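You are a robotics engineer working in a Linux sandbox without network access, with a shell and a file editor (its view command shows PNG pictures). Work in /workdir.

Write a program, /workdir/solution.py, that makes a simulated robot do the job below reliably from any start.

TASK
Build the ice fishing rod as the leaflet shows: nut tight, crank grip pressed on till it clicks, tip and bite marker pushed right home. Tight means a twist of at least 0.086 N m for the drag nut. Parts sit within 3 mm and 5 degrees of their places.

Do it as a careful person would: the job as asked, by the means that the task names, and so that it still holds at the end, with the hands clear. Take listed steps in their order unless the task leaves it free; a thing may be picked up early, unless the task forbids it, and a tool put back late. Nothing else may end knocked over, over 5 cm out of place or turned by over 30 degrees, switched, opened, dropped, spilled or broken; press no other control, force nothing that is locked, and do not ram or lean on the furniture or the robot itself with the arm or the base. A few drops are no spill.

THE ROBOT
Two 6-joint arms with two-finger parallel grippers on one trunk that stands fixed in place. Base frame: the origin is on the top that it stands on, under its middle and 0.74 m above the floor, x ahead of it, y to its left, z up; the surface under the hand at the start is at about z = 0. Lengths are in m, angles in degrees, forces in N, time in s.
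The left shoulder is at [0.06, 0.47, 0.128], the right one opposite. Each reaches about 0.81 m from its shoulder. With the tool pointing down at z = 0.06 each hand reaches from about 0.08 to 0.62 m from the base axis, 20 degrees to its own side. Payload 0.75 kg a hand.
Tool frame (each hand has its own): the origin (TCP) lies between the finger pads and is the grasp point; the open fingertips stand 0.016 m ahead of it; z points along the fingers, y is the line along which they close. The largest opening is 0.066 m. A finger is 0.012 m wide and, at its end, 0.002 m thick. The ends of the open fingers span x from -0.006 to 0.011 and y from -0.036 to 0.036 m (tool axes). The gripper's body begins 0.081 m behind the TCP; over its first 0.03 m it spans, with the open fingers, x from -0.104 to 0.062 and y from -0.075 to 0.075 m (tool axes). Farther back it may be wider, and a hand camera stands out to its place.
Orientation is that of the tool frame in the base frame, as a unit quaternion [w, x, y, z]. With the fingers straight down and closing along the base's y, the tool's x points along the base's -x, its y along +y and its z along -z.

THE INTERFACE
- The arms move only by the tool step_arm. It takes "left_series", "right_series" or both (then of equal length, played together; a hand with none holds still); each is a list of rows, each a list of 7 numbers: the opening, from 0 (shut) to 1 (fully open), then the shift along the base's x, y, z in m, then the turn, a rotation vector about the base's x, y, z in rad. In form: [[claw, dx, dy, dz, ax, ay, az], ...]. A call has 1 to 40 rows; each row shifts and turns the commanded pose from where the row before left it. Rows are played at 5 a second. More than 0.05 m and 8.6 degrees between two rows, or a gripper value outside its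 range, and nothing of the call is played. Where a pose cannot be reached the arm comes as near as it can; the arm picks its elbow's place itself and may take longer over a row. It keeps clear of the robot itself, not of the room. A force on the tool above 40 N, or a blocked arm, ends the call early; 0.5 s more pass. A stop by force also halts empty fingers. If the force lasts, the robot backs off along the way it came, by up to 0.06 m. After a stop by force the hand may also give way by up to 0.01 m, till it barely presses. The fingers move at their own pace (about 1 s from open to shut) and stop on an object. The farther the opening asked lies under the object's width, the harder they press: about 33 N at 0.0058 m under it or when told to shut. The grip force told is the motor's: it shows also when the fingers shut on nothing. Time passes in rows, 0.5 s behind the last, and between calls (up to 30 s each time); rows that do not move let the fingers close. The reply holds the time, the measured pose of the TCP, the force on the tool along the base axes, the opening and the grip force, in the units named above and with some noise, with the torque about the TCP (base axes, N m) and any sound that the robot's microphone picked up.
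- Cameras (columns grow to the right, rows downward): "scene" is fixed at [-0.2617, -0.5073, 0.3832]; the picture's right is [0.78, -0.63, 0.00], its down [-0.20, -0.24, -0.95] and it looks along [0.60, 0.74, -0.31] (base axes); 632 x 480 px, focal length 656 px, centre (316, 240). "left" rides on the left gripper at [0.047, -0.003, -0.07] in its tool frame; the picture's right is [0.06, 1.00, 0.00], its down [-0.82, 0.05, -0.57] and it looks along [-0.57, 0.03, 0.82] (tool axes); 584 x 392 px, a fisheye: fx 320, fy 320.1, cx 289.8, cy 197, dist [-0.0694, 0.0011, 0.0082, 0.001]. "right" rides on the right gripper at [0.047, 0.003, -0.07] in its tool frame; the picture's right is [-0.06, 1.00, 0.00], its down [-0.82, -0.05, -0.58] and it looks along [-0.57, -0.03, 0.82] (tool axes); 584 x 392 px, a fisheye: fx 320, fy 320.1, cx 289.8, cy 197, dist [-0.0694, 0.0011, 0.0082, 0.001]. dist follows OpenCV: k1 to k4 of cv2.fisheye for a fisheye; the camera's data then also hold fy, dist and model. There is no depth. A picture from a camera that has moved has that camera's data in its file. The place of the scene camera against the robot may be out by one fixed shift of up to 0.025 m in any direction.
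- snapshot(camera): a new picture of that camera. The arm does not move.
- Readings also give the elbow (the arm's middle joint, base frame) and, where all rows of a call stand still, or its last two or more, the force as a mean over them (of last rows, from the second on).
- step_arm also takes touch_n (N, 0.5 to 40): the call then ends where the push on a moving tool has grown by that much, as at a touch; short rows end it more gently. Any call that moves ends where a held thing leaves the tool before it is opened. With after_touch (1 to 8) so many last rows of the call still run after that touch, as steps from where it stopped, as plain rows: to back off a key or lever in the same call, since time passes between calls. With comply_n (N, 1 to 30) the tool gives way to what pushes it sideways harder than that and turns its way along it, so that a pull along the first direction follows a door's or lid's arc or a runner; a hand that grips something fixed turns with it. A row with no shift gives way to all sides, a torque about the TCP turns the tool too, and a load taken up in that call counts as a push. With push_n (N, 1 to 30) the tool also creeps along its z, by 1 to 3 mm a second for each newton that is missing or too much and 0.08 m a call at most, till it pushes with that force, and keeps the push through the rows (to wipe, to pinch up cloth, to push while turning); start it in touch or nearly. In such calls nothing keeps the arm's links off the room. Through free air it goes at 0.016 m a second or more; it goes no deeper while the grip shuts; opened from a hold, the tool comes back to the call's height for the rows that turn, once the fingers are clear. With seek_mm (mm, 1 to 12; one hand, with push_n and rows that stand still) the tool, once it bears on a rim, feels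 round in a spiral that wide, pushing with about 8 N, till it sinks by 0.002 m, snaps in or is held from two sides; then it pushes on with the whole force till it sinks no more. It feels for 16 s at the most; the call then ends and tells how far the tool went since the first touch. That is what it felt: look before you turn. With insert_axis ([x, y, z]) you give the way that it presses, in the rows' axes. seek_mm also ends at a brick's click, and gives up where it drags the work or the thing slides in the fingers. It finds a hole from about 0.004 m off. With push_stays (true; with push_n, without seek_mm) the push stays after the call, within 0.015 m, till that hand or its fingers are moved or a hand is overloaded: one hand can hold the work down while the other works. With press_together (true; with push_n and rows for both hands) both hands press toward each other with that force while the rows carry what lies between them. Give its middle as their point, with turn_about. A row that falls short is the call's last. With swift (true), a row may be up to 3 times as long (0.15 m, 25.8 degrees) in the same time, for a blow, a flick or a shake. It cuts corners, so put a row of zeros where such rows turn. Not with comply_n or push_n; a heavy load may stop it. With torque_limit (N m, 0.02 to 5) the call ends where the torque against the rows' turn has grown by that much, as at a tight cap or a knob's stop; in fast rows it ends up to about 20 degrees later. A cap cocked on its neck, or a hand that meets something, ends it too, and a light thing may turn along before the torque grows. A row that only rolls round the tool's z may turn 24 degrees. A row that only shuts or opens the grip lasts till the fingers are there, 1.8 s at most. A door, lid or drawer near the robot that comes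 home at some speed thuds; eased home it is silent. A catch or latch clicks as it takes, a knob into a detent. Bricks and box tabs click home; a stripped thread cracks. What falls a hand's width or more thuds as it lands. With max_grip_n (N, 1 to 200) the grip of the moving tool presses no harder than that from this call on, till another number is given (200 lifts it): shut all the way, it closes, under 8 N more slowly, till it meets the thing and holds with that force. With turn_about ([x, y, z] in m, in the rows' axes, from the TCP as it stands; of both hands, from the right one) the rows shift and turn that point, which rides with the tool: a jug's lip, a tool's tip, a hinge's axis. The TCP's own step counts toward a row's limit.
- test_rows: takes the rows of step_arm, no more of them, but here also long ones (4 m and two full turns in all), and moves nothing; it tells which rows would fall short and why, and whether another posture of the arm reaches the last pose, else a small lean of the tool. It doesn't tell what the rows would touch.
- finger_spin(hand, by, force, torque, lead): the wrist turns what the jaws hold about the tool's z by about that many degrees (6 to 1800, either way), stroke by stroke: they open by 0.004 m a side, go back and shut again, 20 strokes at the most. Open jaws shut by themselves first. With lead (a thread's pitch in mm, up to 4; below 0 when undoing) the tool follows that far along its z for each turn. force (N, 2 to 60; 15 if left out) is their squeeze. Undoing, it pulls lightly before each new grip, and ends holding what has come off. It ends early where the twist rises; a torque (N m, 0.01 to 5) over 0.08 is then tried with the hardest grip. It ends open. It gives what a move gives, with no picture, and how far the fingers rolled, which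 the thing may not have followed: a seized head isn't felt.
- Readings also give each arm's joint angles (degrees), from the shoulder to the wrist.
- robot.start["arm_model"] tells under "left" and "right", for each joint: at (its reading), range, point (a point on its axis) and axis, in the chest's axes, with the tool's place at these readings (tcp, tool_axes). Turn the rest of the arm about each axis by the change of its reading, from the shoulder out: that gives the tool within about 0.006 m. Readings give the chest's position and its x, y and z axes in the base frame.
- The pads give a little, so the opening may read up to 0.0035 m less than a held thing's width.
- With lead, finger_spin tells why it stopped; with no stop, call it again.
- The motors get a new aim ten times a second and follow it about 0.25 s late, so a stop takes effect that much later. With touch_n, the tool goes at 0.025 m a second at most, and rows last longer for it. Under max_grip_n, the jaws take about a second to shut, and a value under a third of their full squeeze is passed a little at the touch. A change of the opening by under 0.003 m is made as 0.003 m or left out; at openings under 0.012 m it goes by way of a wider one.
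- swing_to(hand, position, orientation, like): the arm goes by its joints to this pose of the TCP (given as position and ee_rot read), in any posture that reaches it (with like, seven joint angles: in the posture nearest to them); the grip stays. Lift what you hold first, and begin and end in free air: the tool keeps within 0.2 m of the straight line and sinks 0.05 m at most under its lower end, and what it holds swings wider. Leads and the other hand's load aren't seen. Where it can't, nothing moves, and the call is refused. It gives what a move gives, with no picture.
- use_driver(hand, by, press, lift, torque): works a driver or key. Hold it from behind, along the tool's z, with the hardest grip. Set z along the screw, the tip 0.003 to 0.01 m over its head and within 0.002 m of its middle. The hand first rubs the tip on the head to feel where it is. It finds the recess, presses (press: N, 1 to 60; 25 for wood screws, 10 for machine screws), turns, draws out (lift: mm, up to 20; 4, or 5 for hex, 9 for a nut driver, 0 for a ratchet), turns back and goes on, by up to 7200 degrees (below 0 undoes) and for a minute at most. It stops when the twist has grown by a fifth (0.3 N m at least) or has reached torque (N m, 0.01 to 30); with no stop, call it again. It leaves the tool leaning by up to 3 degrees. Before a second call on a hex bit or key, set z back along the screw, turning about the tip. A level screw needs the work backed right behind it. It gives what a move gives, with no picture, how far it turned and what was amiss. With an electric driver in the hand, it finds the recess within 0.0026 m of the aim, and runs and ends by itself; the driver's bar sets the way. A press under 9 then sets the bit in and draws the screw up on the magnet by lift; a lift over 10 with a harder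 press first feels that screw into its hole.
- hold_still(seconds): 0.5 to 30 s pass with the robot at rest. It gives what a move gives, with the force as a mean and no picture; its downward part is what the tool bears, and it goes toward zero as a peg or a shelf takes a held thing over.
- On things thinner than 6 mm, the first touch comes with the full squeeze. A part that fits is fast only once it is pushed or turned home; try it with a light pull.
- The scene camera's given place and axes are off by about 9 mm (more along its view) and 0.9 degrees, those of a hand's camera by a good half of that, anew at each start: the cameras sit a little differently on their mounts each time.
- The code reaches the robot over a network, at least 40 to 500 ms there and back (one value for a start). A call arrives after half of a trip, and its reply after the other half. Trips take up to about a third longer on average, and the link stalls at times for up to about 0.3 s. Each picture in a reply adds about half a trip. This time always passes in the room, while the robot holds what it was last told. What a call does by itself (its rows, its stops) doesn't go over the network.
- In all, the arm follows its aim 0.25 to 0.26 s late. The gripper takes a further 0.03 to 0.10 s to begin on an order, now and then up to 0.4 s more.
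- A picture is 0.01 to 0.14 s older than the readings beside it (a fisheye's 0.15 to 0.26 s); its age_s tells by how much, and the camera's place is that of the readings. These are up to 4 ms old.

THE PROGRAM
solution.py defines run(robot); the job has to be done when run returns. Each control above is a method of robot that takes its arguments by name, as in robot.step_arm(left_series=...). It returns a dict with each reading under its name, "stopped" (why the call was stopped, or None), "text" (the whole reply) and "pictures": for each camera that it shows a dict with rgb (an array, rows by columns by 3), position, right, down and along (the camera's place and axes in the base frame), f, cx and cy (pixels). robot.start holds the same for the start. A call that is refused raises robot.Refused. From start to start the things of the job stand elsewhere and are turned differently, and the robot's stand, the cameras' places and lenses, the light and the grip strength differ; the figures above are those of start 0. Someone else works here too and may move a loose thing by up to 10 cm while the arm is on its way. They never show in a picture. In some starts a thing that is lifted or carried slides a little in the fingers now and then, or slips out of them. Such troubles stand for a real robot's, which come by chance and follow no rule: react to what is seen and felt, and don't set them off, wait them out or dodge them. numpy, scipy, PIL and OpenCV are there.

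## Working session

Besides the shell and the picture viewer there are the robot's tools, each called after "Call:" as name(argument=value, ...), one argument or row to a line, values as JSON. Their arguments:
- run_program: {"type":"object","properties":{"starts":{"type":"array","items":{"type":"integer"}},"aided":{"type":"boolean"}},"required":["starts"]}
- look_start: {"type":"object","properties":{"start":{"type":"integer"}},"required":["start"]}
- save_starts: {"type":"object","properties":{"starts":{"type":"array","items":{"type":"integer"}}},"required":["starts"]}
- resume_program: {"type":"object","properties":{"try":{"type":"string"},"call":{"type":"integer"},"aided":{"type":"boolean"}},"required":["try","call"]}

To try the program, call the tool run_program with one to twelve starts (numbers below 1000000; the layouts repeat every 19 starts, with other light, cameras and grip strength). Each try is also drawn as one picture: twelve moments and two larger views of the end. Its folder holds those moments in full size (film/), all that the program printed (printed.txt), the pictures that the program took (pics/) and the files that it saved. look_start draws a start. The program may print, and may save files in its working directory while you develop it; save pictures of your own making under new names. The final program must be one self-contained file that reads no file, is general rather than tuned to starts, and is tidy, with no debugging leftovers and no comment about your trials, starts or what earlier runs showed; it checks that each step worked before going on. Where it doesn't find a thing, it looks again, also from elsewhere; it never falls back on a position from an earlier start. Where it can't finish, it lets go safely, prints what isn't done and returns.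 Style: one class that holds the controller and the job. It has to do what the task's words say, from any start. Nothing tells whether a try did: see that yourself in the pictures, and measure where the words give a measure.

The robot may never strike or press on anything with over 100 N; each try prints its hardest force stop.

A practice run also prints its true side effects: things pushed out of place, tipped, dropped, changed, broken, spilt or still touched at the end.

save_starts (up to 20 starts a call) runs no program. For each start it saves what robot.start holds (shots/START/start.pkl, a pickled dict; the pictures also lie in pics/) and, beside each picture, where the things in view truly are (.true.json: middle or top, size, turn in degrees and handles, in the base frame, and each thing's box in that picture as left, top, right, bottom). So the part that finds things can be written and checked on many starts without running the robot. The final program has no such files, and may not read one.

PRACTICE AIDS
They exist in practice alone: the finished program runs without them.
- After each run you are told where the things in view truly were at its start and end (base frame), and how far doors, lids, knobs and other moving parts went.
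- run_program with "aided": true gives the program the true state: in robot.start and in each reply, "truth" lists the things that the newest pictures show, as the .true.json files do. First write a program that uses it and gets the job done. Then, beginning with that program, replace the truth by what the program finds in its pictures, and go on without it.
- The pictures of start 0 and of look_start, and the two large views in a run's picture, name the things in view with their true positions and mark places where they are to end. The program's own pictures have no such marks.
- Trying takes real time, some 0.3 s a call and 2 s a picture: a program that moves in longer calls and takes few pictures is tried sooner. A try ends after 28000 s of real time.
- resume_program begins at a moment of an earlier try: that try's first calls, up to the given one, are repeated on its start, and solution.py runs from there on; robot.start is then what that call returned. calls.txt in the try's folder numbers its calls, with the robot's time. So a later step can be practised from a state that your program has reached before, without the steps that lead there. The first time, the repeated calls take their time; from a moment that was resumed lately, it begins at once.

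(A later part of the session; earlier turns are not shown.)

```bash
cd /workdir && sed -n 1,460p solution.py
```

```text
"""Builds the ice fishing rod as its leaflet shows, with two arms and the cameras on their hands.

Parts are found by fitting the outlines of their shapes to the pictures. Each is brought to its place by sight and
pushed home by feel, and each step is checked before the next one begins. Lengths are in m and angles in rad, unless a
table or a function says otherwise; a frame is a 4 x 4 matrix.
"""
from types import SimpleNamespace as Record

import cv2
import numpy as np
from scipy.ndimage import percentile_filter
from scipy.spatial import ConvexHull
from scipy.spatial.transform import Rotation

MM, DEG = 0.001, np.pi / 180
UP = np.array([0.0, 0.0, 1.0])


# ---------------------------------------------------------------- geometry

def turn(vector):
    return Rotation.from_rotvec(vector).as_matrix()


def turn_vector(matrix):
    return Rotation.from_matrix(matrix).as_rotvec()


def rot_x(angle):
    c, s = np.cos(angle), np.sin(angle)
    return np.array([[1, 0, 0], [0, c, -s], [0, s, c]])


def rot_y(angle):
    c, s = np.cos(angle), np.sin(angle)
    return np.array([[c, 0, s], [0, 1, 0], [-s, 0, c]])


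def rot_z(angle):
    c, s = np.cos(angle), np.sin(angle)
    return np.array([[c, -s, 0], [s, c, 0], [0, 0, 1]])


def pose(rotation=np.eye(3), position=(0, 0, 0)):
    frame = np.eye(4)
    frame[:3, :3], frame[:3, 3] = rotation, position
    return frame


def offset(x=0.0, y=0.0, z=0.0):
    return pose(position=(x, y, z))


def inverse(frame):
    return pose(frame[:3, :3].T, -frame[:3, :3].T @ frame[:3, 3])


def carry(frame, points):
    return np.asarray(points) @ frame[:3, :3].T + frame[:3, 3]


def unit(vectors):
    return vectors / (np.linalg.norm(vectors, axis=-1, keepdims=True) + 1e-12)


def heading(vector):
    return np.arctan2(vector[1], vector[0])


def wrap(angle):
    return (angle + np.pi) % (2 * np.pi) - np.pi


def angle_between(frame, other):
    return np.linalg.norm(turn_vector(frame[:3, :3] @ other[:3, :3].T))


def swing(start, end):
    """The shortest rotation that takes one direction to another."""
    normal = np.cross(start, end)
    return turn(unit(normal) * np.arctan2(np.linalg.norm(normal), np.dot(start, end)))


# ---------------------------------------------------------------- shapes

def solid(colour, points):
    """A convex piece: its corners, its faces' planes, and its edges with the faces that meet there."""
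    points = np.asarray(points, float)
    hull = ConvexHull(points)
    _, first, face = np.unique(hull.equations.round(5) + 0.0, axis=0, return_index=True, return_inverse=True)
    face = face.ravel()
    own, corner = np.divmod(np.arange(3 * len(face)), 3)
    other = hull.neighbors[own, corner]
    keep = (own < other) & (face[own] != face[other])
    edges = np.c_[hull.simplices[own, (corner + 1) % 3], hull.simplices[own, (corner + 2) % 3]]
    middle = (points.min(0) + points.max(0)) / 2
    return Record(colour=colour, points=points, planes=hull.equations[first], edges=edges[keep],
                  faces=np.c_[face[own], face[other]][keep], middle=middle,
                  radius=np.linalg.norm(points - middle, axis=1).max())


def lathe(colour, profile, frame=np.eye(4), sides=36):
    """A round piece about the frame's z, from (height, radius) pairs in mm."""
    angles = np.arange(sides) * 2 * np.pi / sides
    points = [(r * np.cos(a), r * np.sin(a), z) for z, r in profile for a in angles]
    return solid(colour, carry(frame, np.array(points) * MM))


def block(colour, low, high, bevel=0.0):
    """A box between two corners in mm, with bevelled edges."""
    middle, half = np.add(low, high) / 2, np.subtract(high, low) / 2
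    signs = np.array([(x, y, z) for x in (-1, 1) for y in (-1, 1) for z in (-1, 1)])
    return solid(colour, np.vstack([middle + signs * (half - bevel * (1 - e)) for e in np.eye(3)]) * MM)


def skin(solids, spacing=0.012):
    """Points along the edges of solids, about that far apart."""
    points = []
    for piece in solids:
        dense = np.vstack([np.linspace(*ends, int(np.linalg.norm(ends[1] - ends[0]) / spacing) + 2)
                           for ends in piece.points[piece.edges]])
        points.append(dense[np.unique((2 * dense / spacing).round(), axis=0, return_index=True)[1]])
    return np.vstack(points)


def distance_to(pieces, points, margins=0.0, limit=0.04):
    """The least distance from points to the (solid, frame) pieces beyond each point's margin, up to a limit."""
    margins = np.broadcast_to(margins, len(points))
    for piece, frame in pieces:
        near = np.linalg.norm(points - carry(frame, piece.middle), axis=1) < piece.radius + limit + margins
        if near.any():
            beyond = carry(inverse(frame), points[near]) @ piece.planes[:, :3].T + piece.planes[:, 3]
            limit = min(limit, (beyond.max(1) - margins[near]).min())
    return limit


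# ---------------------------------------------------------------- cameras

def bent(view, angle):
    k, square = view.dist, angle * angle
    return angle * (1 + square * (k[0] + square * (k[1] + square * (k[2] + square * k[3]))))


def to_pixels(view, points):
    local = (points - view.pose[:3, 3]) @ view.pose[:3, :3]
    aside = np.hypot(local[..., 0], local[..., 1]) + 1e-12
    angle = np.minimum(np.arctan2(aside, local[..., 2]), 1.6)
    return view.centre + view.focal * (bent(view, angle) / aside)[..., None] * local[..., :2]


def to_rays(view, pixels):
    flat = (np.asarray(pixels, float) - view.centre) / view.focal
    table = np.linspace(0, 1.6, 800)
    angle = np.interp(np.linalg.norm(flat, axis=-1), bent(view, table), table)[..., None]
    return np.concatenate([unit(flat) * np.sin(angle), np.cos(angle)], -1) @ view.pose[:3, :3].T


def to_level(view, pixels, height):
    """Where the pixels' rays meet the level plane at that height."""
    rays, eye = to_rays(view, pixels), view.pose[:3, 3]
    return eye + rays * ((height - eye[2]) / np.minimum(rays[..., 2], -0.05))[..., None]


def sample(image, pixels):
    pixels = pixels.astype(np.float32)
    return cv2.remap(image, pixels[..., 0], pixels[..., 1], cv2.INTER_LINEAR, borderMode=cv2.BORDER_REPLICATE)


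def first_hit(eye, rays, pieces):
    """For each ray, the number of the first of the (solid, frame) pieces that it meets, or -1, and how far."""
    which, depth = np.full(len(rays), -1), np.full(len(rays), np.inf)
    for number, (piece, frame) in enumerate(pieces):
        start, ways = carry(inverse(frame), eye), rays @ frame[:3, :3]
        toward = piece.middle - start
        near = np.flatnonzero(toward @ toward - np.maximum(ways @ toward, 0) ** 2 < piece.radius ** 2)
        slope = ways[near] @ piece.planes[:, :3].T
        meet = -(piece.planes[:, :3] @ start + piece.planes[:, 3]) / np.where(slope == 0, 1e-12, slope)
        enter = np.where(slope < 0, meet, 0).max(1)
        hit = (enter < np.where(slope >= 0, meet, np.inf).min(1)) & (enter < depth[near])
        which[near[hit]], depth[near[hit]] = number, enter[hit]
    return which, depth


def outline(view, solids, frame, others=(), count=260):
    """Points on the visible colour borders of a part, with their outward normals in the picture."""
    eye = view.pose[:3, 3]
    local_eye = carry(inverse(frame), eye)
    starts, ends, owners = [], [], []
    for number, piece in enumerate(solids):
        if piece.colour:
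            front = piece.planes[:, :3] @ local_eye + piece.planes[:, 3] > 0
            edges = piece.edges[front[piece.faces[:, 0]] != front[piece.faces[:, 1]]]
            starts.append(piece.points[edges[:, 0]])
            ends.append(piece.points[edges[:, 1]])
            owners.append(np.full(len(edges), number))
    starts, ends, owners = np.vstack(starts), np.vstack(ends), np.concatenate(owners)
    lengths = np.linalg.norm(unit(starts - local_eye) - unit(ends - local_eye), axis=1) * view.focal[0]
    total = np.cumsum(lengths)
    spacing = max(total[-1] / count, 1.5)
    along = np.arange(spacing / 2, total[-1], spacing)
    edge = np.searchsorted(total, along)
    share = ((total[edge] - along) / lengths[edge])[:, None]
    points, owner = ends[edge] + share * (starts[edge] - ends[edge]), owners[edge]
    out = unit(np.cross(starts[edge] - local_eye, ends[edge] - local_eye))
    middles = np.array([piece.middle for piece in solids])[owner]
    out *= np.sign(np.sum(out * (points - middles), 1))[:, None]
    pixels = to_pixels(view, carry(frame, points))
    tangent = unit(to_pixels(view, carry(frame, points + 1e-5 * unit(ends[edge] - starts[edge]))) - pixels)
    normals = tangent[:, ::-1] * (1, -1)
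    normals *= np.sign(np.sum(normals * (to_pixels(view, carry(frame, points + 1e-5 * out)) - pixels), 1))[:, None]
    pieces = [(piece, frame) for piece in solids] + list(others)
    colours = np.array([piece.colour or '' for piece, _ in pieces] + ['open'])
    inner, _ = first_hit(eye, to_rays(view, pixels - 1.5 * normals), pieces)
    outer, behind = first_hit(eye, to_rays(view, pixels + 1.5 * normals), pieces)
    distance = np.linalg.norm(points - local_eye, axis=1)
    keep = (colours[inner] == colours[owner]) & (inner < len(solids)) & (colours[outer] != colours[owner])
    keep &= (behind > distance - MM) & (colours[outer] != '')
    wanted = colours[owner[keep]]
    keep &= sample(view.depth, pixels[None])[0] > np.where(colours[owner] == 'black', 8.9, distance + MM)
    return Record(points=points[keep], pixels=pixels[keep], normals=normals[keep], owner=owner[keep],
                  inside=colours[owner[keep]], outside=colours[outer[keep]], wanted=wanted)


# ---------------------------------------------------------------- seeing

CONTRAST = np.array([[0.33, 1.0, 0.0], [0.34, -1.0, -1.0], [0.33, 0.0, 1.0]])
FAINT = 0.015
SHADING = np.array([0.0, -0.18, 0.16])
PALETTE = {  # usual tone and its spread
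    'green': ((-0.85, -0.44, -0.21), (0.55, 0.14, 0.08)),
    'red': ((-0.7, 0.92, 0.0), (0.6, 0.24, 0.09)),
    'black': ((-1.45, 0.1, 0.02), (0.36, 0.15, 0.11)),
    'cork': ((-0.4, 0.2, -0.29), (0.45, 0.045, 0.06)),
    'brass': ((-0.9, 0.29, -0.88), (0.55, 0.075, 0.15)),
    'yellow': ((-0.3, 0.1, -0.8), (0.5, 0.065, 0.18)),
    'orange': ((-0.65, 0.66, -0.78), (0.5, 0.1, 0.18)),
    'white': ((-0.1, 0.04, -0.02), (0.65, 0.06, 0.06)),
}


def tones(rgb):
    """Log brightness, and log red and blue against green."""
    logs = np.log(np.maximum(rgb, 0) + 0.06)
    return np.stack([logs.mean(-1), logs[..., 0] - logs[..., 1], logs[..., 2] - logs[..., 1]], -1)


def unlike(colour, tone):
    """How far tones lie from a colour of the palette, in its spreads; in shade colours are warmer and vary more."""
    usual, spread = PALETTE[colour]
    light = (tone[..., :1] - usual[0]) * (colour != 'black')
    widening = 1 - np.minimum(light, 0) * (0, 0.7, 0.7)
    return np.linalg.norm((tone - usual - light * SHADING) / spread / widening, axis=-1)


def borders_on(colour, own, beyond):
    """How well two tones pass for that colour and for something else next to it, from 0 to 1."""
    near = unlike(colour, own)
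    if colour == 'brass':  # glare washes its colour out
        near = np.where(own[..., 0] > np.maximum(beyond[..., 0] + 0.2, 0), np.minimum(near, 2), near)
    if colour == 'white':
        stands_out = np.clip(0.7 + (own - beyond)[..., 0] / 0.15, 0.6, 1)
    else:
        stands_out = np.clip(0.15 + (unlike(colour, beyond) - near) / 0.8, 0.05, 1)
    return np.exp(-0.5 * np.maximum(near - 2, 0) ** 2) * stands_out


def make_view(picture, frame):
    """A picture with its camera, its colours balanced on the table top."""
    rgb = cv2.GaussianBlur(picture['rgb'].astype(np.float32) / 255, (0, 0), 0.6)
    some = rgb[::3, ::3].reshape(-1, 3)
    light, red, blue = tones(some).T
    plain = (light > np.percentile(light, 95) - 0.55) & (red < 0.22) & (red > -0.1) & (blue > -0.3)
    white = np.median(some[plain] if plain.sum() > 100 else some, axis=0)
    view = Record(rgb=rgb / white, pose=frame, dist=picture['dist'], centre=np.array([picture['cx'], picture['cy']]),
                  focal=np.array([picture['f'], picture['fy']]), maps={})
    rows, columns = np.indices(rgb.shape[:2])
    inside = np.hypot(columns - view.centre[0], rows - view.centre[1]) < 0.95 * view.focal[0]
    view.free = np.pad(inside[3:-3, 3:-3], 3).astype(np.float32)
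    view.depth = 9 * view.free
    return view


def clearness(marks, inner, outer, step):
    """How much like their colour borders the marks look, from the colours on either side and the step between."""
    fits, known = np.ones(inner.shape[:2]), np.isin(marks.inside, [*PALETTE, 'end'])
    sides = tones(inner), tones(outer)
    for colour in PALETTE:
        for rows, (own, beyond) in ((marks.inside == colour, sides), ((marks.outside == colour) & ~known, sides[::-1])):
            if rows.any():
                fits[rows] = borders_on(colour, own[rows], beyond[rows])
    slope = np.linalg.norm(step @ CONTRAST, axis=-1) / np.sqrt((inner + outer).mean(-1) / 2 + 0.15)
    return fits * slope ** 2 / (slope ** 2 + FAINT ** 2), slope


def find_borders(view, marks, reach):
    """Look along each mark's normal for its colour border: how far out it lies, and how clear it is."""
    steps = np.arange(-reach - 3, reach + 3.01, 0.5)
    line = marks.pixels[:, None] + steps[:, None] * marks.normals[:, None]
    aside = (marks.normals[:, ::-1] * (1, -1))[:, None]
    colours = sum(sample(view.rgb, line + k * aside) for k in (-1, 0, 1)) / 3
    inner, outer = (colours[:, :-12] + colours[:, 2:-10]) / 2, (colours[:, 10:-2] + colours[:, 12:]) / 2
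    clear, slope = clearness(marks, inner, outer, colours[:, 7:-5] - colours[:, 5:-7])
    peak = np.zeros(slope.shape, bool)
    peak[:, 1:-1] = (slope[:, 1:-1] >= slope[:, :-2]) & (slope[:, 1:-1] > slope[:, 2:])
    clear *= peak
    best = np.argmax(clear * np.sqrt(slope) / (1 + 0.5 * (steps[6:-6] / reach) ** 2), 1).clip(1, slope.shape[1] - 2)
    rows = np.arange(len(best))
    before, at, after = (slope[rows, best + k] for k in (-1, 0, 1))
    between = np.clip((before - after) / (2 * (before - 2 * at + after) - 1e-9), -1, 1)
    return steps[6:-6][best] + 0.5 * between, clear[rows, best]


def pixel_slopes(view, marks, frame, centre):
    """How far each mark moves along its normal with a shift of the part and a turn about the centre."""
    points = carry(frame, marks.points)
    moved = np.stack([to_pixels(view, points + 1e-6 * e) for e in np.eye(3)], 1) - to_pixels(view, points)[:, None]
    slopes = np.sum(moved * marks.normals[:, None], -1) / 1e-6
    return np.c_[slopes, np.cross(points - centre, slopes)]


def change(frame, step, centre):
    """The frame turned about the centre and shifted."""
    rotation = turn(step[3:])
    return pose(rotation, centre + step[:3] - rotation @ centre) @ frame


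def difference(frame, other, middle):
    """The shift of the part's middle and the turn that lead from the other frame to this one."""
    return np.r_[carry(frame, middle) - carry(other, middle), turn_vector(frame[:3, :3] @ other[:3, :3].T)]


def fit(view, part, frame, prior, firmness, others=(), reaches=(8, 5, 3, 2, 2)):
    """Move a part's frame till its outline lies on the picture's borders, held by a prior of that information."""
    for reach in reaches:
        marks = outline(view, part.solids, frame, others)
        if len(marks.points) < 12:
            return Record(frame=frame, score=0.0)
        gaps, clear = find_borders(view, marks, reach)
        centre = carry(frame, part.middle)
        slopes = pixel_slopes(view, marks, frame, centre)
        drift, step = difference(frame, prior, part.middle), np.zeros(6)
        for width in np.geomspace(reach, max(0.25 * reach, 0.7), 5):
            weights = clear / (1 + ((gaps - slopes @ step) / width) ** 2) ** 2 / (0.6 + 0.35 * reach) ** 2
            information = slopes.T @ (weights[:, None] * slopes)
            step = np.linalg.solve(information + firmness, slopes.T @ (weights * gaps) - firmness @ drift)
        frame = change(frame, step, centre)
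    support = clear * np.exp(-0.5 * (gaps - slopes @ step) ** 2)
    seen = len(gaps) / len(marks.wanted)
    return Record(frame=frame, score=support.mean() * min(seen / 0.25, 1), seen=seen, information=information,
                  pull=firmness @ (drift + step), marks=marks, support=support)


def firm(shift, tilt, spin, axis=UP, rise=None):
    """The information of a prior from its spreads: across and along an axis, against and about it."""
    along = np.outer(axis, axis)
    information = np.zeros((6, 6))
    information[:3, :3] = (np.eye(3) - along) / shift ** 2 + along / (rise or shift) ** 2
    information[3:, 3:] = (np.eye(3) - along) / tilt ** 2 + along / spin ** 2
    return information


# ---------------------------------------------------------------- the hands

OPENING, NO_LOAD = 0.066, np.zeros((0, 3))


def finger_solids(width, colour=None):
    """Both fingers at that opening in the tool frame: the tapered ends, then the knuckles."""
    end = [(x, y, 16) for x in (-1.2, 8.7) for y in (0, 1.6)] + [(x, y, -14) for x in (-12.1, 14.4) for y in (3, 15.6)]
    knuckle = [(x, y, -14) for x in (-12, 15) for y in (3, 16)] + [(x, y, -34) for x in (-19, 24) for y in (5, 44)]
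    knuckle += [(x, y, -62) for x in (-26, 30) for y in (7, 52)]
    return [solid(shade, (np.array(points) + (0, width / 2 / MM, 0)) * (1, side, 1) * MM)
            for points, shade in ((end, colour), (knuckle, None)) for side in (-1, 1)]


def hand_shape(width, load=NO_LOAD):
    """The hand at that opening: its solids, points on them and on its load, and the room that each point is to keep."""
    fingers = finger_solids(width)
    body = [block(None, (-38, -75, -115), (38, 75, -81)), block(None, (25, -22, -110), (62, 22, -64)),
            block(None, (-108, -28, -160), (-20, 28, -88)), block(None, (-45, -45, -230), (45, 45, -115))]
    groups = [(skin(fingers[:2], 0.005), MM), (skin(fingers[2:]), 4 * MM), (skin(body, 0.016), 8 * MM), (load, MM)]
    return Record(solids=fingers + body, points=np.vstack([points for points, _ in groups]),
                  margins=np.concatenate([np.full(len(points), margin) for points, margin in groups]))


def pointing(position, yaw, lean=0.0, side=0.0):
    """A tool pose with the fingers down and the camera toward the yaw; a positive lean dips the camera's side."""
    return pose(rot_z(yaw) @ np.diag([1.0, -1.0, -1.0]) @ rot_x(side) @ rot_y(-lean), position)


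def mask_fingers(view, width, tool):
    """Note in a view which pixels the fingers cover, with a margin, and how far off they are there."""
    rows, columns = view.free.shape
    grid = np.stack(np.meshgrid(np.arange(0.5, columns, 2), np.arange(0.5, rows, 2)), -1)
    pieces = [(piece, tool) for piece in finger_solids(width)]
    _, depth = first_hit(view.pose[:3, 3], to_rays(view, grid.reshape(-1, 2)), pieces)
    depth = cv2.resize(np.minimum(depth, 9).reshape(grid.shape[:2]), (columns, rows), interpolation=cv2.INTER_NEAREST)
    view.depth = (cv2.erode(depth, np.ones((7, 7), np.uint8)) * view.free).astype(np.float32)
    view.free = (view.depth > 1).astype(np.float32)


# ---------------------------------------------------------------- the arms' kinematics

UPPER_ARM, FOREARM, WRIST_TO_TCP = 0.3059, 0.3, 0.1997
JOINT_LOW = np.array([-170, -88, 14, -170, 14, -167]) * DEG
JOINT_HIGH = np.array([170, 78, 160, 170, 120, 166]) * DEG
STIFFNESS = np.array([140, 400, 550, 60, 250, 16])
LEAST_RETURN = np.array([0.025, 0.07, 0.05, 0.08, 0.08, 0.3]) * DEG
ZERO_SPREAD = np.array([1.0, 0.7, 0.8, 2.5, 2.0, 2.5]) * DEG
SAG_SPREAD = np.array([0.15, 0.2, 0.2, 0.3, 0.3, 0.3]) * DEG


def forward(shoulder, joints):
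    upper = rot_z(joints[0]) @ rot_y(joints[1])
    fore = upper @ rot_y(joints[2])
    tool = fore @ rot_z(joints[3]) @ rot_y(joints[4]) @ rot_z(joints[5])
    return pose(tool, shoulder + UPPER_ARM * upper[:, 2] + FOREARM * fore[:, 2] + WRIST_TO_TCP * tool[:, 2])


def backward(shoulder, tool):
    """The joint angles for a tool pose, with the elbow up."""
    wrist = tool[:3, 3] - WRIST_TO_TCP * tool[:3, 2] - shoulder
    bend = np.arccos(np.clip((wrist @ wrist - UPPER_ARM ** 2 - FOREARM ** 2) / (2 * UPPER_ARM * FOREARM), -1, 1))
    fold = np.arctan2(FOREARM * np.sin(bend), UPPER_ARM + FOREARM * np.cos(bend))
    lift = np.arctan2(np.hypot(*wrist[:2]), wrist[2]) - fold
    rest = (rot_z(heading(wrist)) @ rot_y(lift + bend)).T @ tool[:3, :3]
    return np.array([heading(wrist), lift, bend, np.arctan2(rest[1, 2], rest[0, 2]),
                     np.arccos(np.clip(rest[2, 2], -1, 1)), np.arctan2(rest[2, 1], -rest[2, 0])])


def jacobian(shoulder, joints, point):
    """How a point that rides with the tool shifts, and how the tool turns, with each joint."""
    tool = forward(shoulder, joints)
    local = carry(inverse(tool), point)
    return np.array([difference(forward(shoulder, joints + 1e-5 * e), tool, local) for e in np.eye(6)]).T / 1e-5


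def slack(joints):
    """How far the joints stay from their limits."""
    return min((joints - JOINT_LOW).min(), (JOINT_HIGH - joints).min())


def friction(joints):
    """How far each joint trails its aim when it moves."""
    reach = UPPER_ARM * np.sin(joints[1]) + FOREARM * np.sin(joints[1] + joints[2])
    return np.array([0.17, 0.28 + 1.85 * reach, 0.5, 0.1, 0.24, 0.2]) * DEG


def straight(shoulder, start, goal, step):
    """Joint angles along a straight line between two tool poses, turning as the joints would."""
    first, last = backward(shoulder, start), backward(shoulder, goal)
    count = int(max(np.linalg.norm(goal[:3, 3] - start[:3, 3]) / step, np.abs(last - first).max() / (8 * DEG))) + 1
    path = []
    for share in np.arange(1, count + 1) / count:
        even = first + share * (last - first)
        joints = backward(shoulder, pose(forward(shoulder, even)[:3, :3], start[:3, 3] + share * (goal - start)[:3, 3]))
        path.append(joints if slack(joints) > -4 * DEG and np.abs(joints - even).max() < 50 * DEG else even)
    return path
```

```bash
cd /workdir && sed -n 461,742p solution.py
```

```text
# ---------------------------------------------------------------- the parts

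LYING = pose(rot_y(90 * DEG))
ROD_AXIS = offset(z=13.6 * MM) @ LYING
SHOULDER, SPINDLE_TOP, SOCKET_MOUTH = 25.5 * MM, 40.5 * MM, 84.3 * MM
PIN_RADIUS, PIN_TOP, SPOOL_TOP = 22.6 * MM, 24 * MM, 13 * MM
CRANK_LENGTH, TIP_LENGTH = 25 * MM, 200 * MM
END_FOR_END = pose(rot_x(np.pi), (0, 0, CRANK_LENGTH))
JOINTS = {  # the part that takes it, the frame of the mouth on that part, how deep it goes, how much is left to a push
    'cork': ('handle', offset(z=SPINDLE_TOP), 32.5 * MM, 10 * MM),
    'spool': ('handle', offset(z=SPINDLE_TOP), 29.5 * MM, 4 * MM),
    'brass': ('handle', offset(z=SPINDLE_TOP), 16.1 * MM, 2 * MM),
    'nut': ('handle', offset(z=SPINDLE_TOP), 7.5 * MM, 2 * MM),
    'crank': ('spool', offset(x=PIN_RADIUS, z=PIN_TOP), 10 * MM, 3.5 * MM),
    'tip': ('handle', offset(x=SOCKET_MOUTH) @ ROD_AXIS, 31 * MM, 20 * MM),
    'marker': ('tip', offset(z=TIP_LENGTH), 18 * MM, 13.5 * MM)}
AIMS = {  # how far beside and above a level mouth one try after another is aimed
    'tip': ((0, 0), (0, 1), (-1.2, 0.5), (1.2, 0.5), (0, -1)),
    'marker': ((0, 0), (0, -1.5), (0, 1.5), (0, 0), (0, -3), (0, 3))}
TUMBLES = {'handle': (134, -134), 'spool': (180, 90, -90), 'nut': (180, 90, -90)}  # how a fall may leave a part rolled
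PERCHES = (0, 12 * MM, 24 * MM)  # how high on other things a fall may leave it
REACHES = (10, 7, 5, 3, 2, 2)
SPINS = np.arange(0, 360, 15) * DEG
POST, FOOT = lathe(None, [(0, 60), (400, 60)], sides=12), lathe(None, [(0, 112), (60, 112)], sides=16)
BOARD, TIP_REST = block(None, (-115, -30, 0), (85, 30, 8)), block(None, (-7, -62, 0), (183, 18, 8))
SURVEY_POSES = [  # x, y, yaw and lean (degrees) of a hand: together they show all of the table that the arms reach
    (0.17, 0.22, 180, -12), (0.27, 0.26, 180, 0), (0.33, 0.26, 180, 8), (0.12, 0.05, 180, -24),
    (0.17, -0.14, 180, -12), (0.3, -0.14, 180, 4), (0.34, -0.14, 135, -12), (0.3, -0.22, 90, -24),
    (0.12, -0.2, 180, -24), (0.3, -0.38, 90, -24), (0.34, -0.38, 180, -24), (0.34, 0.46, 180, -24),
    (0.34, 0.38, 225, -12), (0.3, 0.3, 270, -24), (0.3, 0.05, 180, -12)]


def make_part(title, solids, middle, colour, area, levels, width, spot, grip, lying=False, tilt=1, least=0.6):
    """A part, from measures in mm.

    For finding it: its middle, its main colour and that colour's area, the heights of its middle at rest, whether its
    axis then lies level, by how many degrees it may then tilt, and the least merit of a sighting.
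    For gripping it: its width at the spot that is gripped, and a grip that tells how far that spot is to lie ahead of
    the TCP and beside it, and from how far above the hand takes its last look.
    """
    depth, aside, above = np.array(grip) * MM
    return Record(title=title, solids=solids, skin=skin(solids), middle=np.array(middle) * MM, colour=colour,
                  area=area * MM * MM, levels=np.array(levels) * MM, laid_out=2 if colour in ('black', 'white') else 1,
                  lying=lying, tilt=tilt, least=least, width=width * MM, grip_spot=np.array(spot) * MM,
                  grip_depth=depth, grip_aside=aside, grip_above=above,
                  frame=None, carrier=None, home=None, touched=False, fallen=False, merit=0.0, missed=[], hitches=0)


def make_parts():
    """All parts, each with z along its own axis and the origin at the end that goes on first."""
    def face(colour, height, radius):
        return lathe(colour, [(height - 0.05, radius), (height + 0.05, radius)], sides=24)

    handle = [lathe('green', [(0, 35), (6, 35), (7.1, 33.9)], sides=48),
              block('green', (31.1, -10.6, -0.5), (52.3, 10.6, 24.7), 2.2),
              block('green', (-50.2, -11.9, -0.5), (-32.2, 11.9, 25.5), 2.2),
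              lathe('green', [(50, 9.55), (83.7, 9.55), (84.3, 9)], ROD_AXIS),
              lathe('cork', [(-150.3, 11.4), (-144.7, 13.6), (-100, 14.1), (-49.7, 12.3)], ROD_AXIS),
              lathe(None, [(7, 4), (25.5, 4), (39, 3.2), (40.5, 2)], sides=12)]
    spool = [lathe('red', [(11.8, 29.3), (13, 29.3)], sides=48), lathe('red', [(0, 29.3), (1.3, 29.3)], sides=48),
             lathe('line', [(1.3, 27.3), (11.8, 27.3)]), face('hole', 13, 4.27), face('hole', 0, 4.27)]
    nut = [lathe('black', [(4, 12.55), (12.7, 12.55), (14, 11.2)]), lathe('black', [(0, 7), (4, 7)], sides=24),
           face('brass', 14, 5.45), face('brass', 0, 5.45)]
    tip = [lathe('black', [(0, 2.4), (1.3, 3.95), (30.5, 3.95)]), lathe('black', [(30.2, 6.8), (55.2, 6.8), (60, 3.4)]),
           lathe('yellow', [(59.5, 2.26), (199, 1.8), (200.5, 1)], sides=16)]
    marker = [lathe('orange', [(0, 5.45), (24.1, 5.45), (27, 3)]), lathe(None, [(27, 1.3), (51, 1.3)], sides=8),
              lathe('red', [(50.9, 1.9), (52.4, 3.4), (56.2, 3.4), (57.7, 1.9)], sides=16)]
    crank = [lathe('white', [(0, 6.02), (22.1, 6.5), (25, 5.25)]), face('end', 25, 5.25)]
    cork = [lathe('cork', [(0, 15.95), (3, 15.95)]), face('hole', 3, 4.7)]
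    brass = [lathe('brass', [(0, 10.8), (2, 10.8)]), face('hole', 2, 4.85)]
    parts = {
        'handle': make_part('handle', handle, middle=(8, 0, 12), colour='green', area=5200, levels=[12],
                            width=23.8, spot=(-41, 0, 12), grip=(16, 3, 16), tilt=0.3),
        'cork': make_part('cork washer', cork, middle=(0, 0, 1.5), colour='cork', area=760, levels=[19.5, 9.5, 1.5],
                          width=32, spot=(0, 0, 1.5), grip=(12.5, 3, 8), tilt=1.5, least=0.72),
        'spool': make_part('spool', spool, middle=(0, 0, 11), colour='red', area=2700, levels=[11],
                           width=58, spot=(0, 0, 4), grip=(16, 3, 13), tilt=0.3),
        'brass': make_part('brass washer', brass, middle=(0, 0, 1), colour='brass', area=320, levels=[19, 9, 1],
                           width=22, spot=(0, 0, 1), grip=(13, 3, 8), tilt=1.5),
        'nut': make_part('drag nut', nut, middle=(0, 0, 10), colour='black', area=520, levels=[10, 18],
                         width=25, spot=(0, 0, 8), grip=(16, 0, 10)),
        'crank': make_part('crank grip', crank, middle=(0, 0, 12.5), colour='white', area=300, levels=[6.5, 14.5],
                           width=13, spot=(0, 0, 18), grip=(12.8, 3, 12), lying=True, tilt=5, least=0.45),
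        'tip': make_part('tip', tip, middle=(0, 0, 45), colour='yellow', area=620, levels=[20, 6],
                         width=14, spot=(0, 0, 44), grip=(11, 3, 14), lying=True, tilt=0.5),
        'marker': make_part('bite marker', marker, middle=(0, 0, 13), colour='orange', area=290, levels=[20, 5.5],
                            width=11, spot=(0, 0, 17), grip=(12, 3, 12), lying=True, tilt=2)}
    for name, (base, mouth, depth, spare) in JOINTS.items():
        vars(parts[name]).update(base=parts[base], mouth=mouth, depth=depth, spare=spare, seat=mouth @ offset(z=-depth))
    for name, part in parts.items():
        part.rolls = np.array((0, *TUMBLES.get(name, ()))) * DEG
        part.aims = np.array(AIMS.get(name, [(0, 0)] * 3)) * MM
    return parts


def resting(part, spot, yaw, roll=0.0):
    """The frame of a part that rests with its middle at that spot."""
    rotation = rot_z(yaw) @ (LYING[:3, :3] if part.lying else rot_x(roll))
    return pose(rotation, spot - rotation @ part.middle)


def foot_of(part, frame):
    return carry(frame, part.skin)[:, 2].min()


def tumbled(part, frame):
    return not part.lying and frame[2, 2] < 0.5


def yaw_of(part, frame):
    return heading(frame[:3, 2 if part.lying else 0])


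def colour_map(view, colour):
    """How much each pixel looks like that colour, from 0 to 1; white counts where it outshines its surroundings."""
    if colour not in view.maps:
        tone = tones(view.rgb)
        view.maps[colour] = np.exp(-0.25 * unlike(colour, tone) ** 2)
        if colour == 'white':
            light = cv2.GaussianBlur(tone[..., 0] + 2 * tone[..., 2], (0, 0), 1)
            stride = int(np.clip(2 / view.pose[2, 3], 4, 22))
            around = cv2.resize(percentile_filter(light[::stride, ::stride], 70, 13), light.shape[::-1])
            view.maps[colour] = np.clip((light - around) / 0.2, 0, 1) * (unlike(colour, tone) < 2)
    return view.maps[colour].astype(np.float32)


def slide(view, part, frame, span, others=()):
    """Move a frame across the line of sight to where its outline fits the picture's borders best."""
    marks = outline(view, part.solids, frame, others, 120)
    if len(marks.points) < 10:
        return frame
    steps = np.linspace(-span, span, 31)
    shifts = np.stack(np.meshgrid(steps, steps), -1).reshape(-1, 2)
    pixels, gap = marks.pixels[:, None] + shifts, max(2, span / 20) * marks.normals[:, None]
    inner, outer = sample(view.rgb, pixels - gap), sample(view.rgb, pixels + gap)
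    clear, _ = clearness(marks, inner, outer, (outer - inner) / 6)
    total = np.mean(clear * sample(view.free, pixels), 0) - 0.1 * np.linalg.norm(shifts, axis=1) / span
    middle = carry(frame, marks.points).mean(0)
    ray = to_rays(view, to_pixels(view, middle) + shifts[np.argmax(total)])
    return offset(*(view.pose[:3, 3] + ray * np.linalg.norm(middle - view.pose[:3, 3]) - middle)) @ frame


def with_riders(part, riders):
    """A likeness of a part with what is mounted on it. A spool adds its red, and hides most of the green."""
    covers = [solid(None, carry(rider.frame, piece.points)) for rider in riders for piece in rider.solids]
    whole = Record(**vars(part), colours=[part.colour])
    whole.solids = part.solids + covers
    if any(rider.colour == 'red' for rider in riders):
        whole.colours, whole.least = [part.colour, 'red'], 0.45
    return whole


def blob_guesses(view, part):
    """Frames in which the part might rest, from patches of its colours that have about its size."""
    mask = (np.any([colour_map(view, colour) > 0.45 for colour in part.colours], 0) * view.free).astype(np.uint8)
    _, labels, stats, _ = cv2.connectedComponentsWithStats(cv2.morphologyEx(mask, cv2.MORPH_CLOSE, np.ones((3, 3))))
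    eye, found = view.pose[:3, 3], []
    for label in np.flatnonzero(stats[1:, cv2.CC_STAT_AREA] > 25) + 1:
        spots = to_level(view, np.argwhere(labels == label)[:, ::-1], part.levels[0])
        centre = spots.mean(0)
        distance = np.linalg.norm(centre - eye)
        size = len(spots) * (distance / view.focal[0]) ** 2 * np.sqrt(distance / abs(eye[2] - centre[2])) / part.area
        if not (0.25 < size < 2.5 and distance < min(0.55, 1.8 * eye[2])):
            continue
        way = np.append(np.linalg.eigh(np.cov(spots[:, :2].T))[1][:, 1], 0)
        if part.colour == 'yellow':
            guesses = [resting(part, centre + side * way * shift, heading(side * way)) for side in (1, -1)
                       for along in [(spots - centre) @ way * side]
                       for shift in (along.min() - 0.015, along.max() - 0.155)]
        else:
            sides = (1, -1) if part.lying or part.colour == 'green' else (1,)
            rolls = part.rolls if part.fallen else (0,)
            guesses = [resting(part, centre, heading(side * way), roll) for side in sides for roll in rolls]
            rise = (eye - centre) / (eye - centre)[2]
            guesses = [offset(*(rise * (perch - foot_of(part, guess) * tumbled(part, guess)))) @ guess
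                       for guess in guesses for perch in (PERCHES if part.fallen else (0,))]
        found.append((abs(np.log(size)), guesses))
    return [guess for _, guesses in sorted(found, key=lambda entry: entry[0])[:6] for guess in guesses]


def fit_near(view, part, expected, spread, span, others, pivot=None):
    """The best fit from several first guesses round the expected frame; a held part may have swung on its pivot."""
    def rating(found):
        drift = difference(found.frame, expected, part.middle)
        return found.score - 0.08 * np.log1p(drift @ firmness @ drift / 4)

    slid, firmness = slide(view, part, expected, span, others), np.linalg.inv(spread)
    fits = [fit(view, part, guess, expected, firmness, others, reaches)
            for guess, reaches in ((slid, REACHES), (slid, REACHES[3:]), (expected, REACHES[2:]))]
    if max(found.score for found in fits) < 0.75:
        swings = [np.zeros(3)] if pivot is None else [pivot * angle * DEG for angle in (0, -24, -10, 10, 24)]
        for swung in swings:
            guess = change(expected, np.r_[0, 0, 0, swung], carry(expected, part.grip_spot))
            guess = slide(view, part, guess, span + 25, others)
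            fits += [fit(view, part, guess, expected, firmness / 10, others, reaches)
                     for reaches in ((14, *REACHES), REACHES[2:])]
    return max(fits, key=rating)


def fit_resting(view, part, guess):
    """Fit a part that is at rest, starting near the guess."""
    prior = slide(view, part, guess, 12)
    firmness = firm(0.015, (8 if part.fallen else 2) * DEG, 15 * DEG, rise=0.006)
    found = max((fit(view, part, prior, prior, firmness, reaches=reaches) for reaches in (REACHES, REACHES[3:])),
                key=lambda found: found.score)
    height = carry(found.frame, part.middle)[2]
    distance = np.linalg.norm(found.frame[:3, 3] - view.pose[:3, 3])
    if np.abs(height - part.levels).min() > 0.012 + 0.05 * distance + 0.012 * part.fallen:
        found.score = 0.0
    found.merit = merit(view, part, found) if found.score else 0.0
    return found


def merit(view, part, found):
    """How surely a fit is that part, with nothing else to go by: all its colours seen, bordered and filled."""
    marks, shares = found.marks, []
    for colour in {piece.colour for piece in part.solids} & set(PALETTE):
        own = marks.inside == colour
        if own.sum() < 3:
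            return 0.0
        shares.append(found.support[own].mean() * min(1.0, 0.35 + own.sum() / np.sum(marks.wanted == colour)))
    own = marks.inside == part.colour
    fill = 2 * sample(colour_map(view, part.colour), (marks.pixels[own] - 2 * marks.normals[own])[None]).mean()
    if part.colour == 'white':
        fill = (outshines(view, found.frame) - 0.03) / 0.08 * (found.seen > 0.8)
    if part.colour == 'red' and part.fallen:  # only its pin tells the spool's top from its underside
        fill = min(fill, 0.85 if tumbled(part, found.frame) else pin_bearing(view, found.frame, [])[1] / 0.08)
    return np.sqrt(min(shares) * np.mean(shares)) * np.clip(fill, 0, 1)


def lightness(view, points):
    return tones(sample(view.rgb, to_pixels(view, np.asarray(points))[None])[0])[:, 0]


def outshines(view, crank):
    """By how much the lying crank grip is brighter than what lies beside it and beyond its ends, at the least."""
    middle, along = carry(crank, (0, 0, CRANK_LENGTH / 2)), crank[:3, 2]
    across, spread = unit(np.cross(along, middle - view.pose[:3, 3])), np.linspace(-1, 1, 9)[:, None] * MM
    body = np.vstack([middle + 9 * spread * along + k * MM * across for k in (-3, 0, 3)])
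    sides = [middle + 10 * spread * along + side * 9 * MM * across for side in (-1, 1)]
    sides += [middle + 4 * spread * across + side * 17.5 * MM * along for side in (-1, 1)]
    return np.percentile(lightness(view, body), 70) - max(lightness(view, points).mean() for points in sides)


def wrong_way_round(view, crank):
    """Whether the lying crank grip's outline fits better end for end, or its hole shows where it should be closed."""
    end, frame = UP * CRANK_LENGTH, crank.frame
    sight = carry(inverse(frame), view.pose[:3, 3]) - end
    if np.linalg.norm(sight) > 0.2 or unit(sight)[2] < -0.7:
        return False
    if unit(sight)[2] < 0.6:
        level = resting(crank, carry(frame, crank.middle), yaw_of(crank, frame))
        own, other = (fit(view, crank, guess, guess, firm(3 * MM, 1.5 * DEG, 3 * DEG), reaches=(3, 2, 2, 2))
                      for guess in (level, level @ END_FOR_END))
        return other.score > own.score + 0.03
    across = unit(np.cross(sight, UP))
    spots = end + np.arange(-1.5, 1.6, 0.25)[:, None] * MM * unit(np.cross(across, sight))
    strips = [[carry(frame, spots + (shift + k) * MM * across) for k in (-0.8, 0, 0.8)] for shift in (-3.5, 0, 3.5)]
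    left, middle, right = (np.mean([lightness(view, line) for line in strip], 0) for strip in strips)
    return (np.minimum(left, right) - middle).max() > 0.25


def pin_bearing(view, spool, others):
    """The angle about the spool's axis at which its pin stands out against its face, and how clearly."""
    angles = np.arange(0, 360, 0.5) * DEG
    across = np.array([-1.2, 0, 1.2, -3.4, -2.8, 2.8, 3.4]) * MM
    heights = np.linspace(SPOOL_TOP + 3 * MM, PIN_TOP - 0.5 * MM, 6)
    stick = np.array([(PIN_RADIUS, y, z) for y in across for z in heights])
    pixels = to_pixels(view, carry(spool, np.array([stick @ rot_z(angle).T for angle in angles])))
    eye, rays = view.pose[:3, 3], to_rays(view, pixels.reshape(-1, 2))
    face = lathe(None, [(12.9, 28.3), (13, 28.3)])
    on_face = (first_hit(eye, rays, [(face, spool)] + others)[0] == 0).reshape(pixels.shape[:2])
    tone = tones(sample(view.rgb, pixels)).reshape(len(angles), len(across), -1, 3)
    valid = (on_face * sample(view.free, pixels)).reshape(tone.shape[:3])
    beside = np.sum(tone[:, 3:] * valid[:, 3:, :, None], (1, 2)) / (valid[:, 3:].sum((1, 2))[:, None] + 1e-6)
    odd = np.linalg.norm((tone - beside[:, None, None]) * (0.6, 1, 0.5), axis=-1) * valid
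    score = odd[:, :3].sum((1, 2)) / 18 - odd[:, 3:].sum((1, 2)) / (valid[:, 3:].sum((1, 2)) + 1e-6)
    score *= valid[:, 3:].mean((1, 2)) > 0.4
    apart = wrap(angles - angles[np.argmax(score)])
    peak = np.maximum(score - 0.5 * score.max(), 0) * (np.abs(apart) < 8 * DEG)
    bearing = angles[np.argmax(score)] + peak @ apart / (peak.sum() + 1e-9)
    return bearing, score.max() - score[np.abs(apart) > 15 * DEG].max()
```

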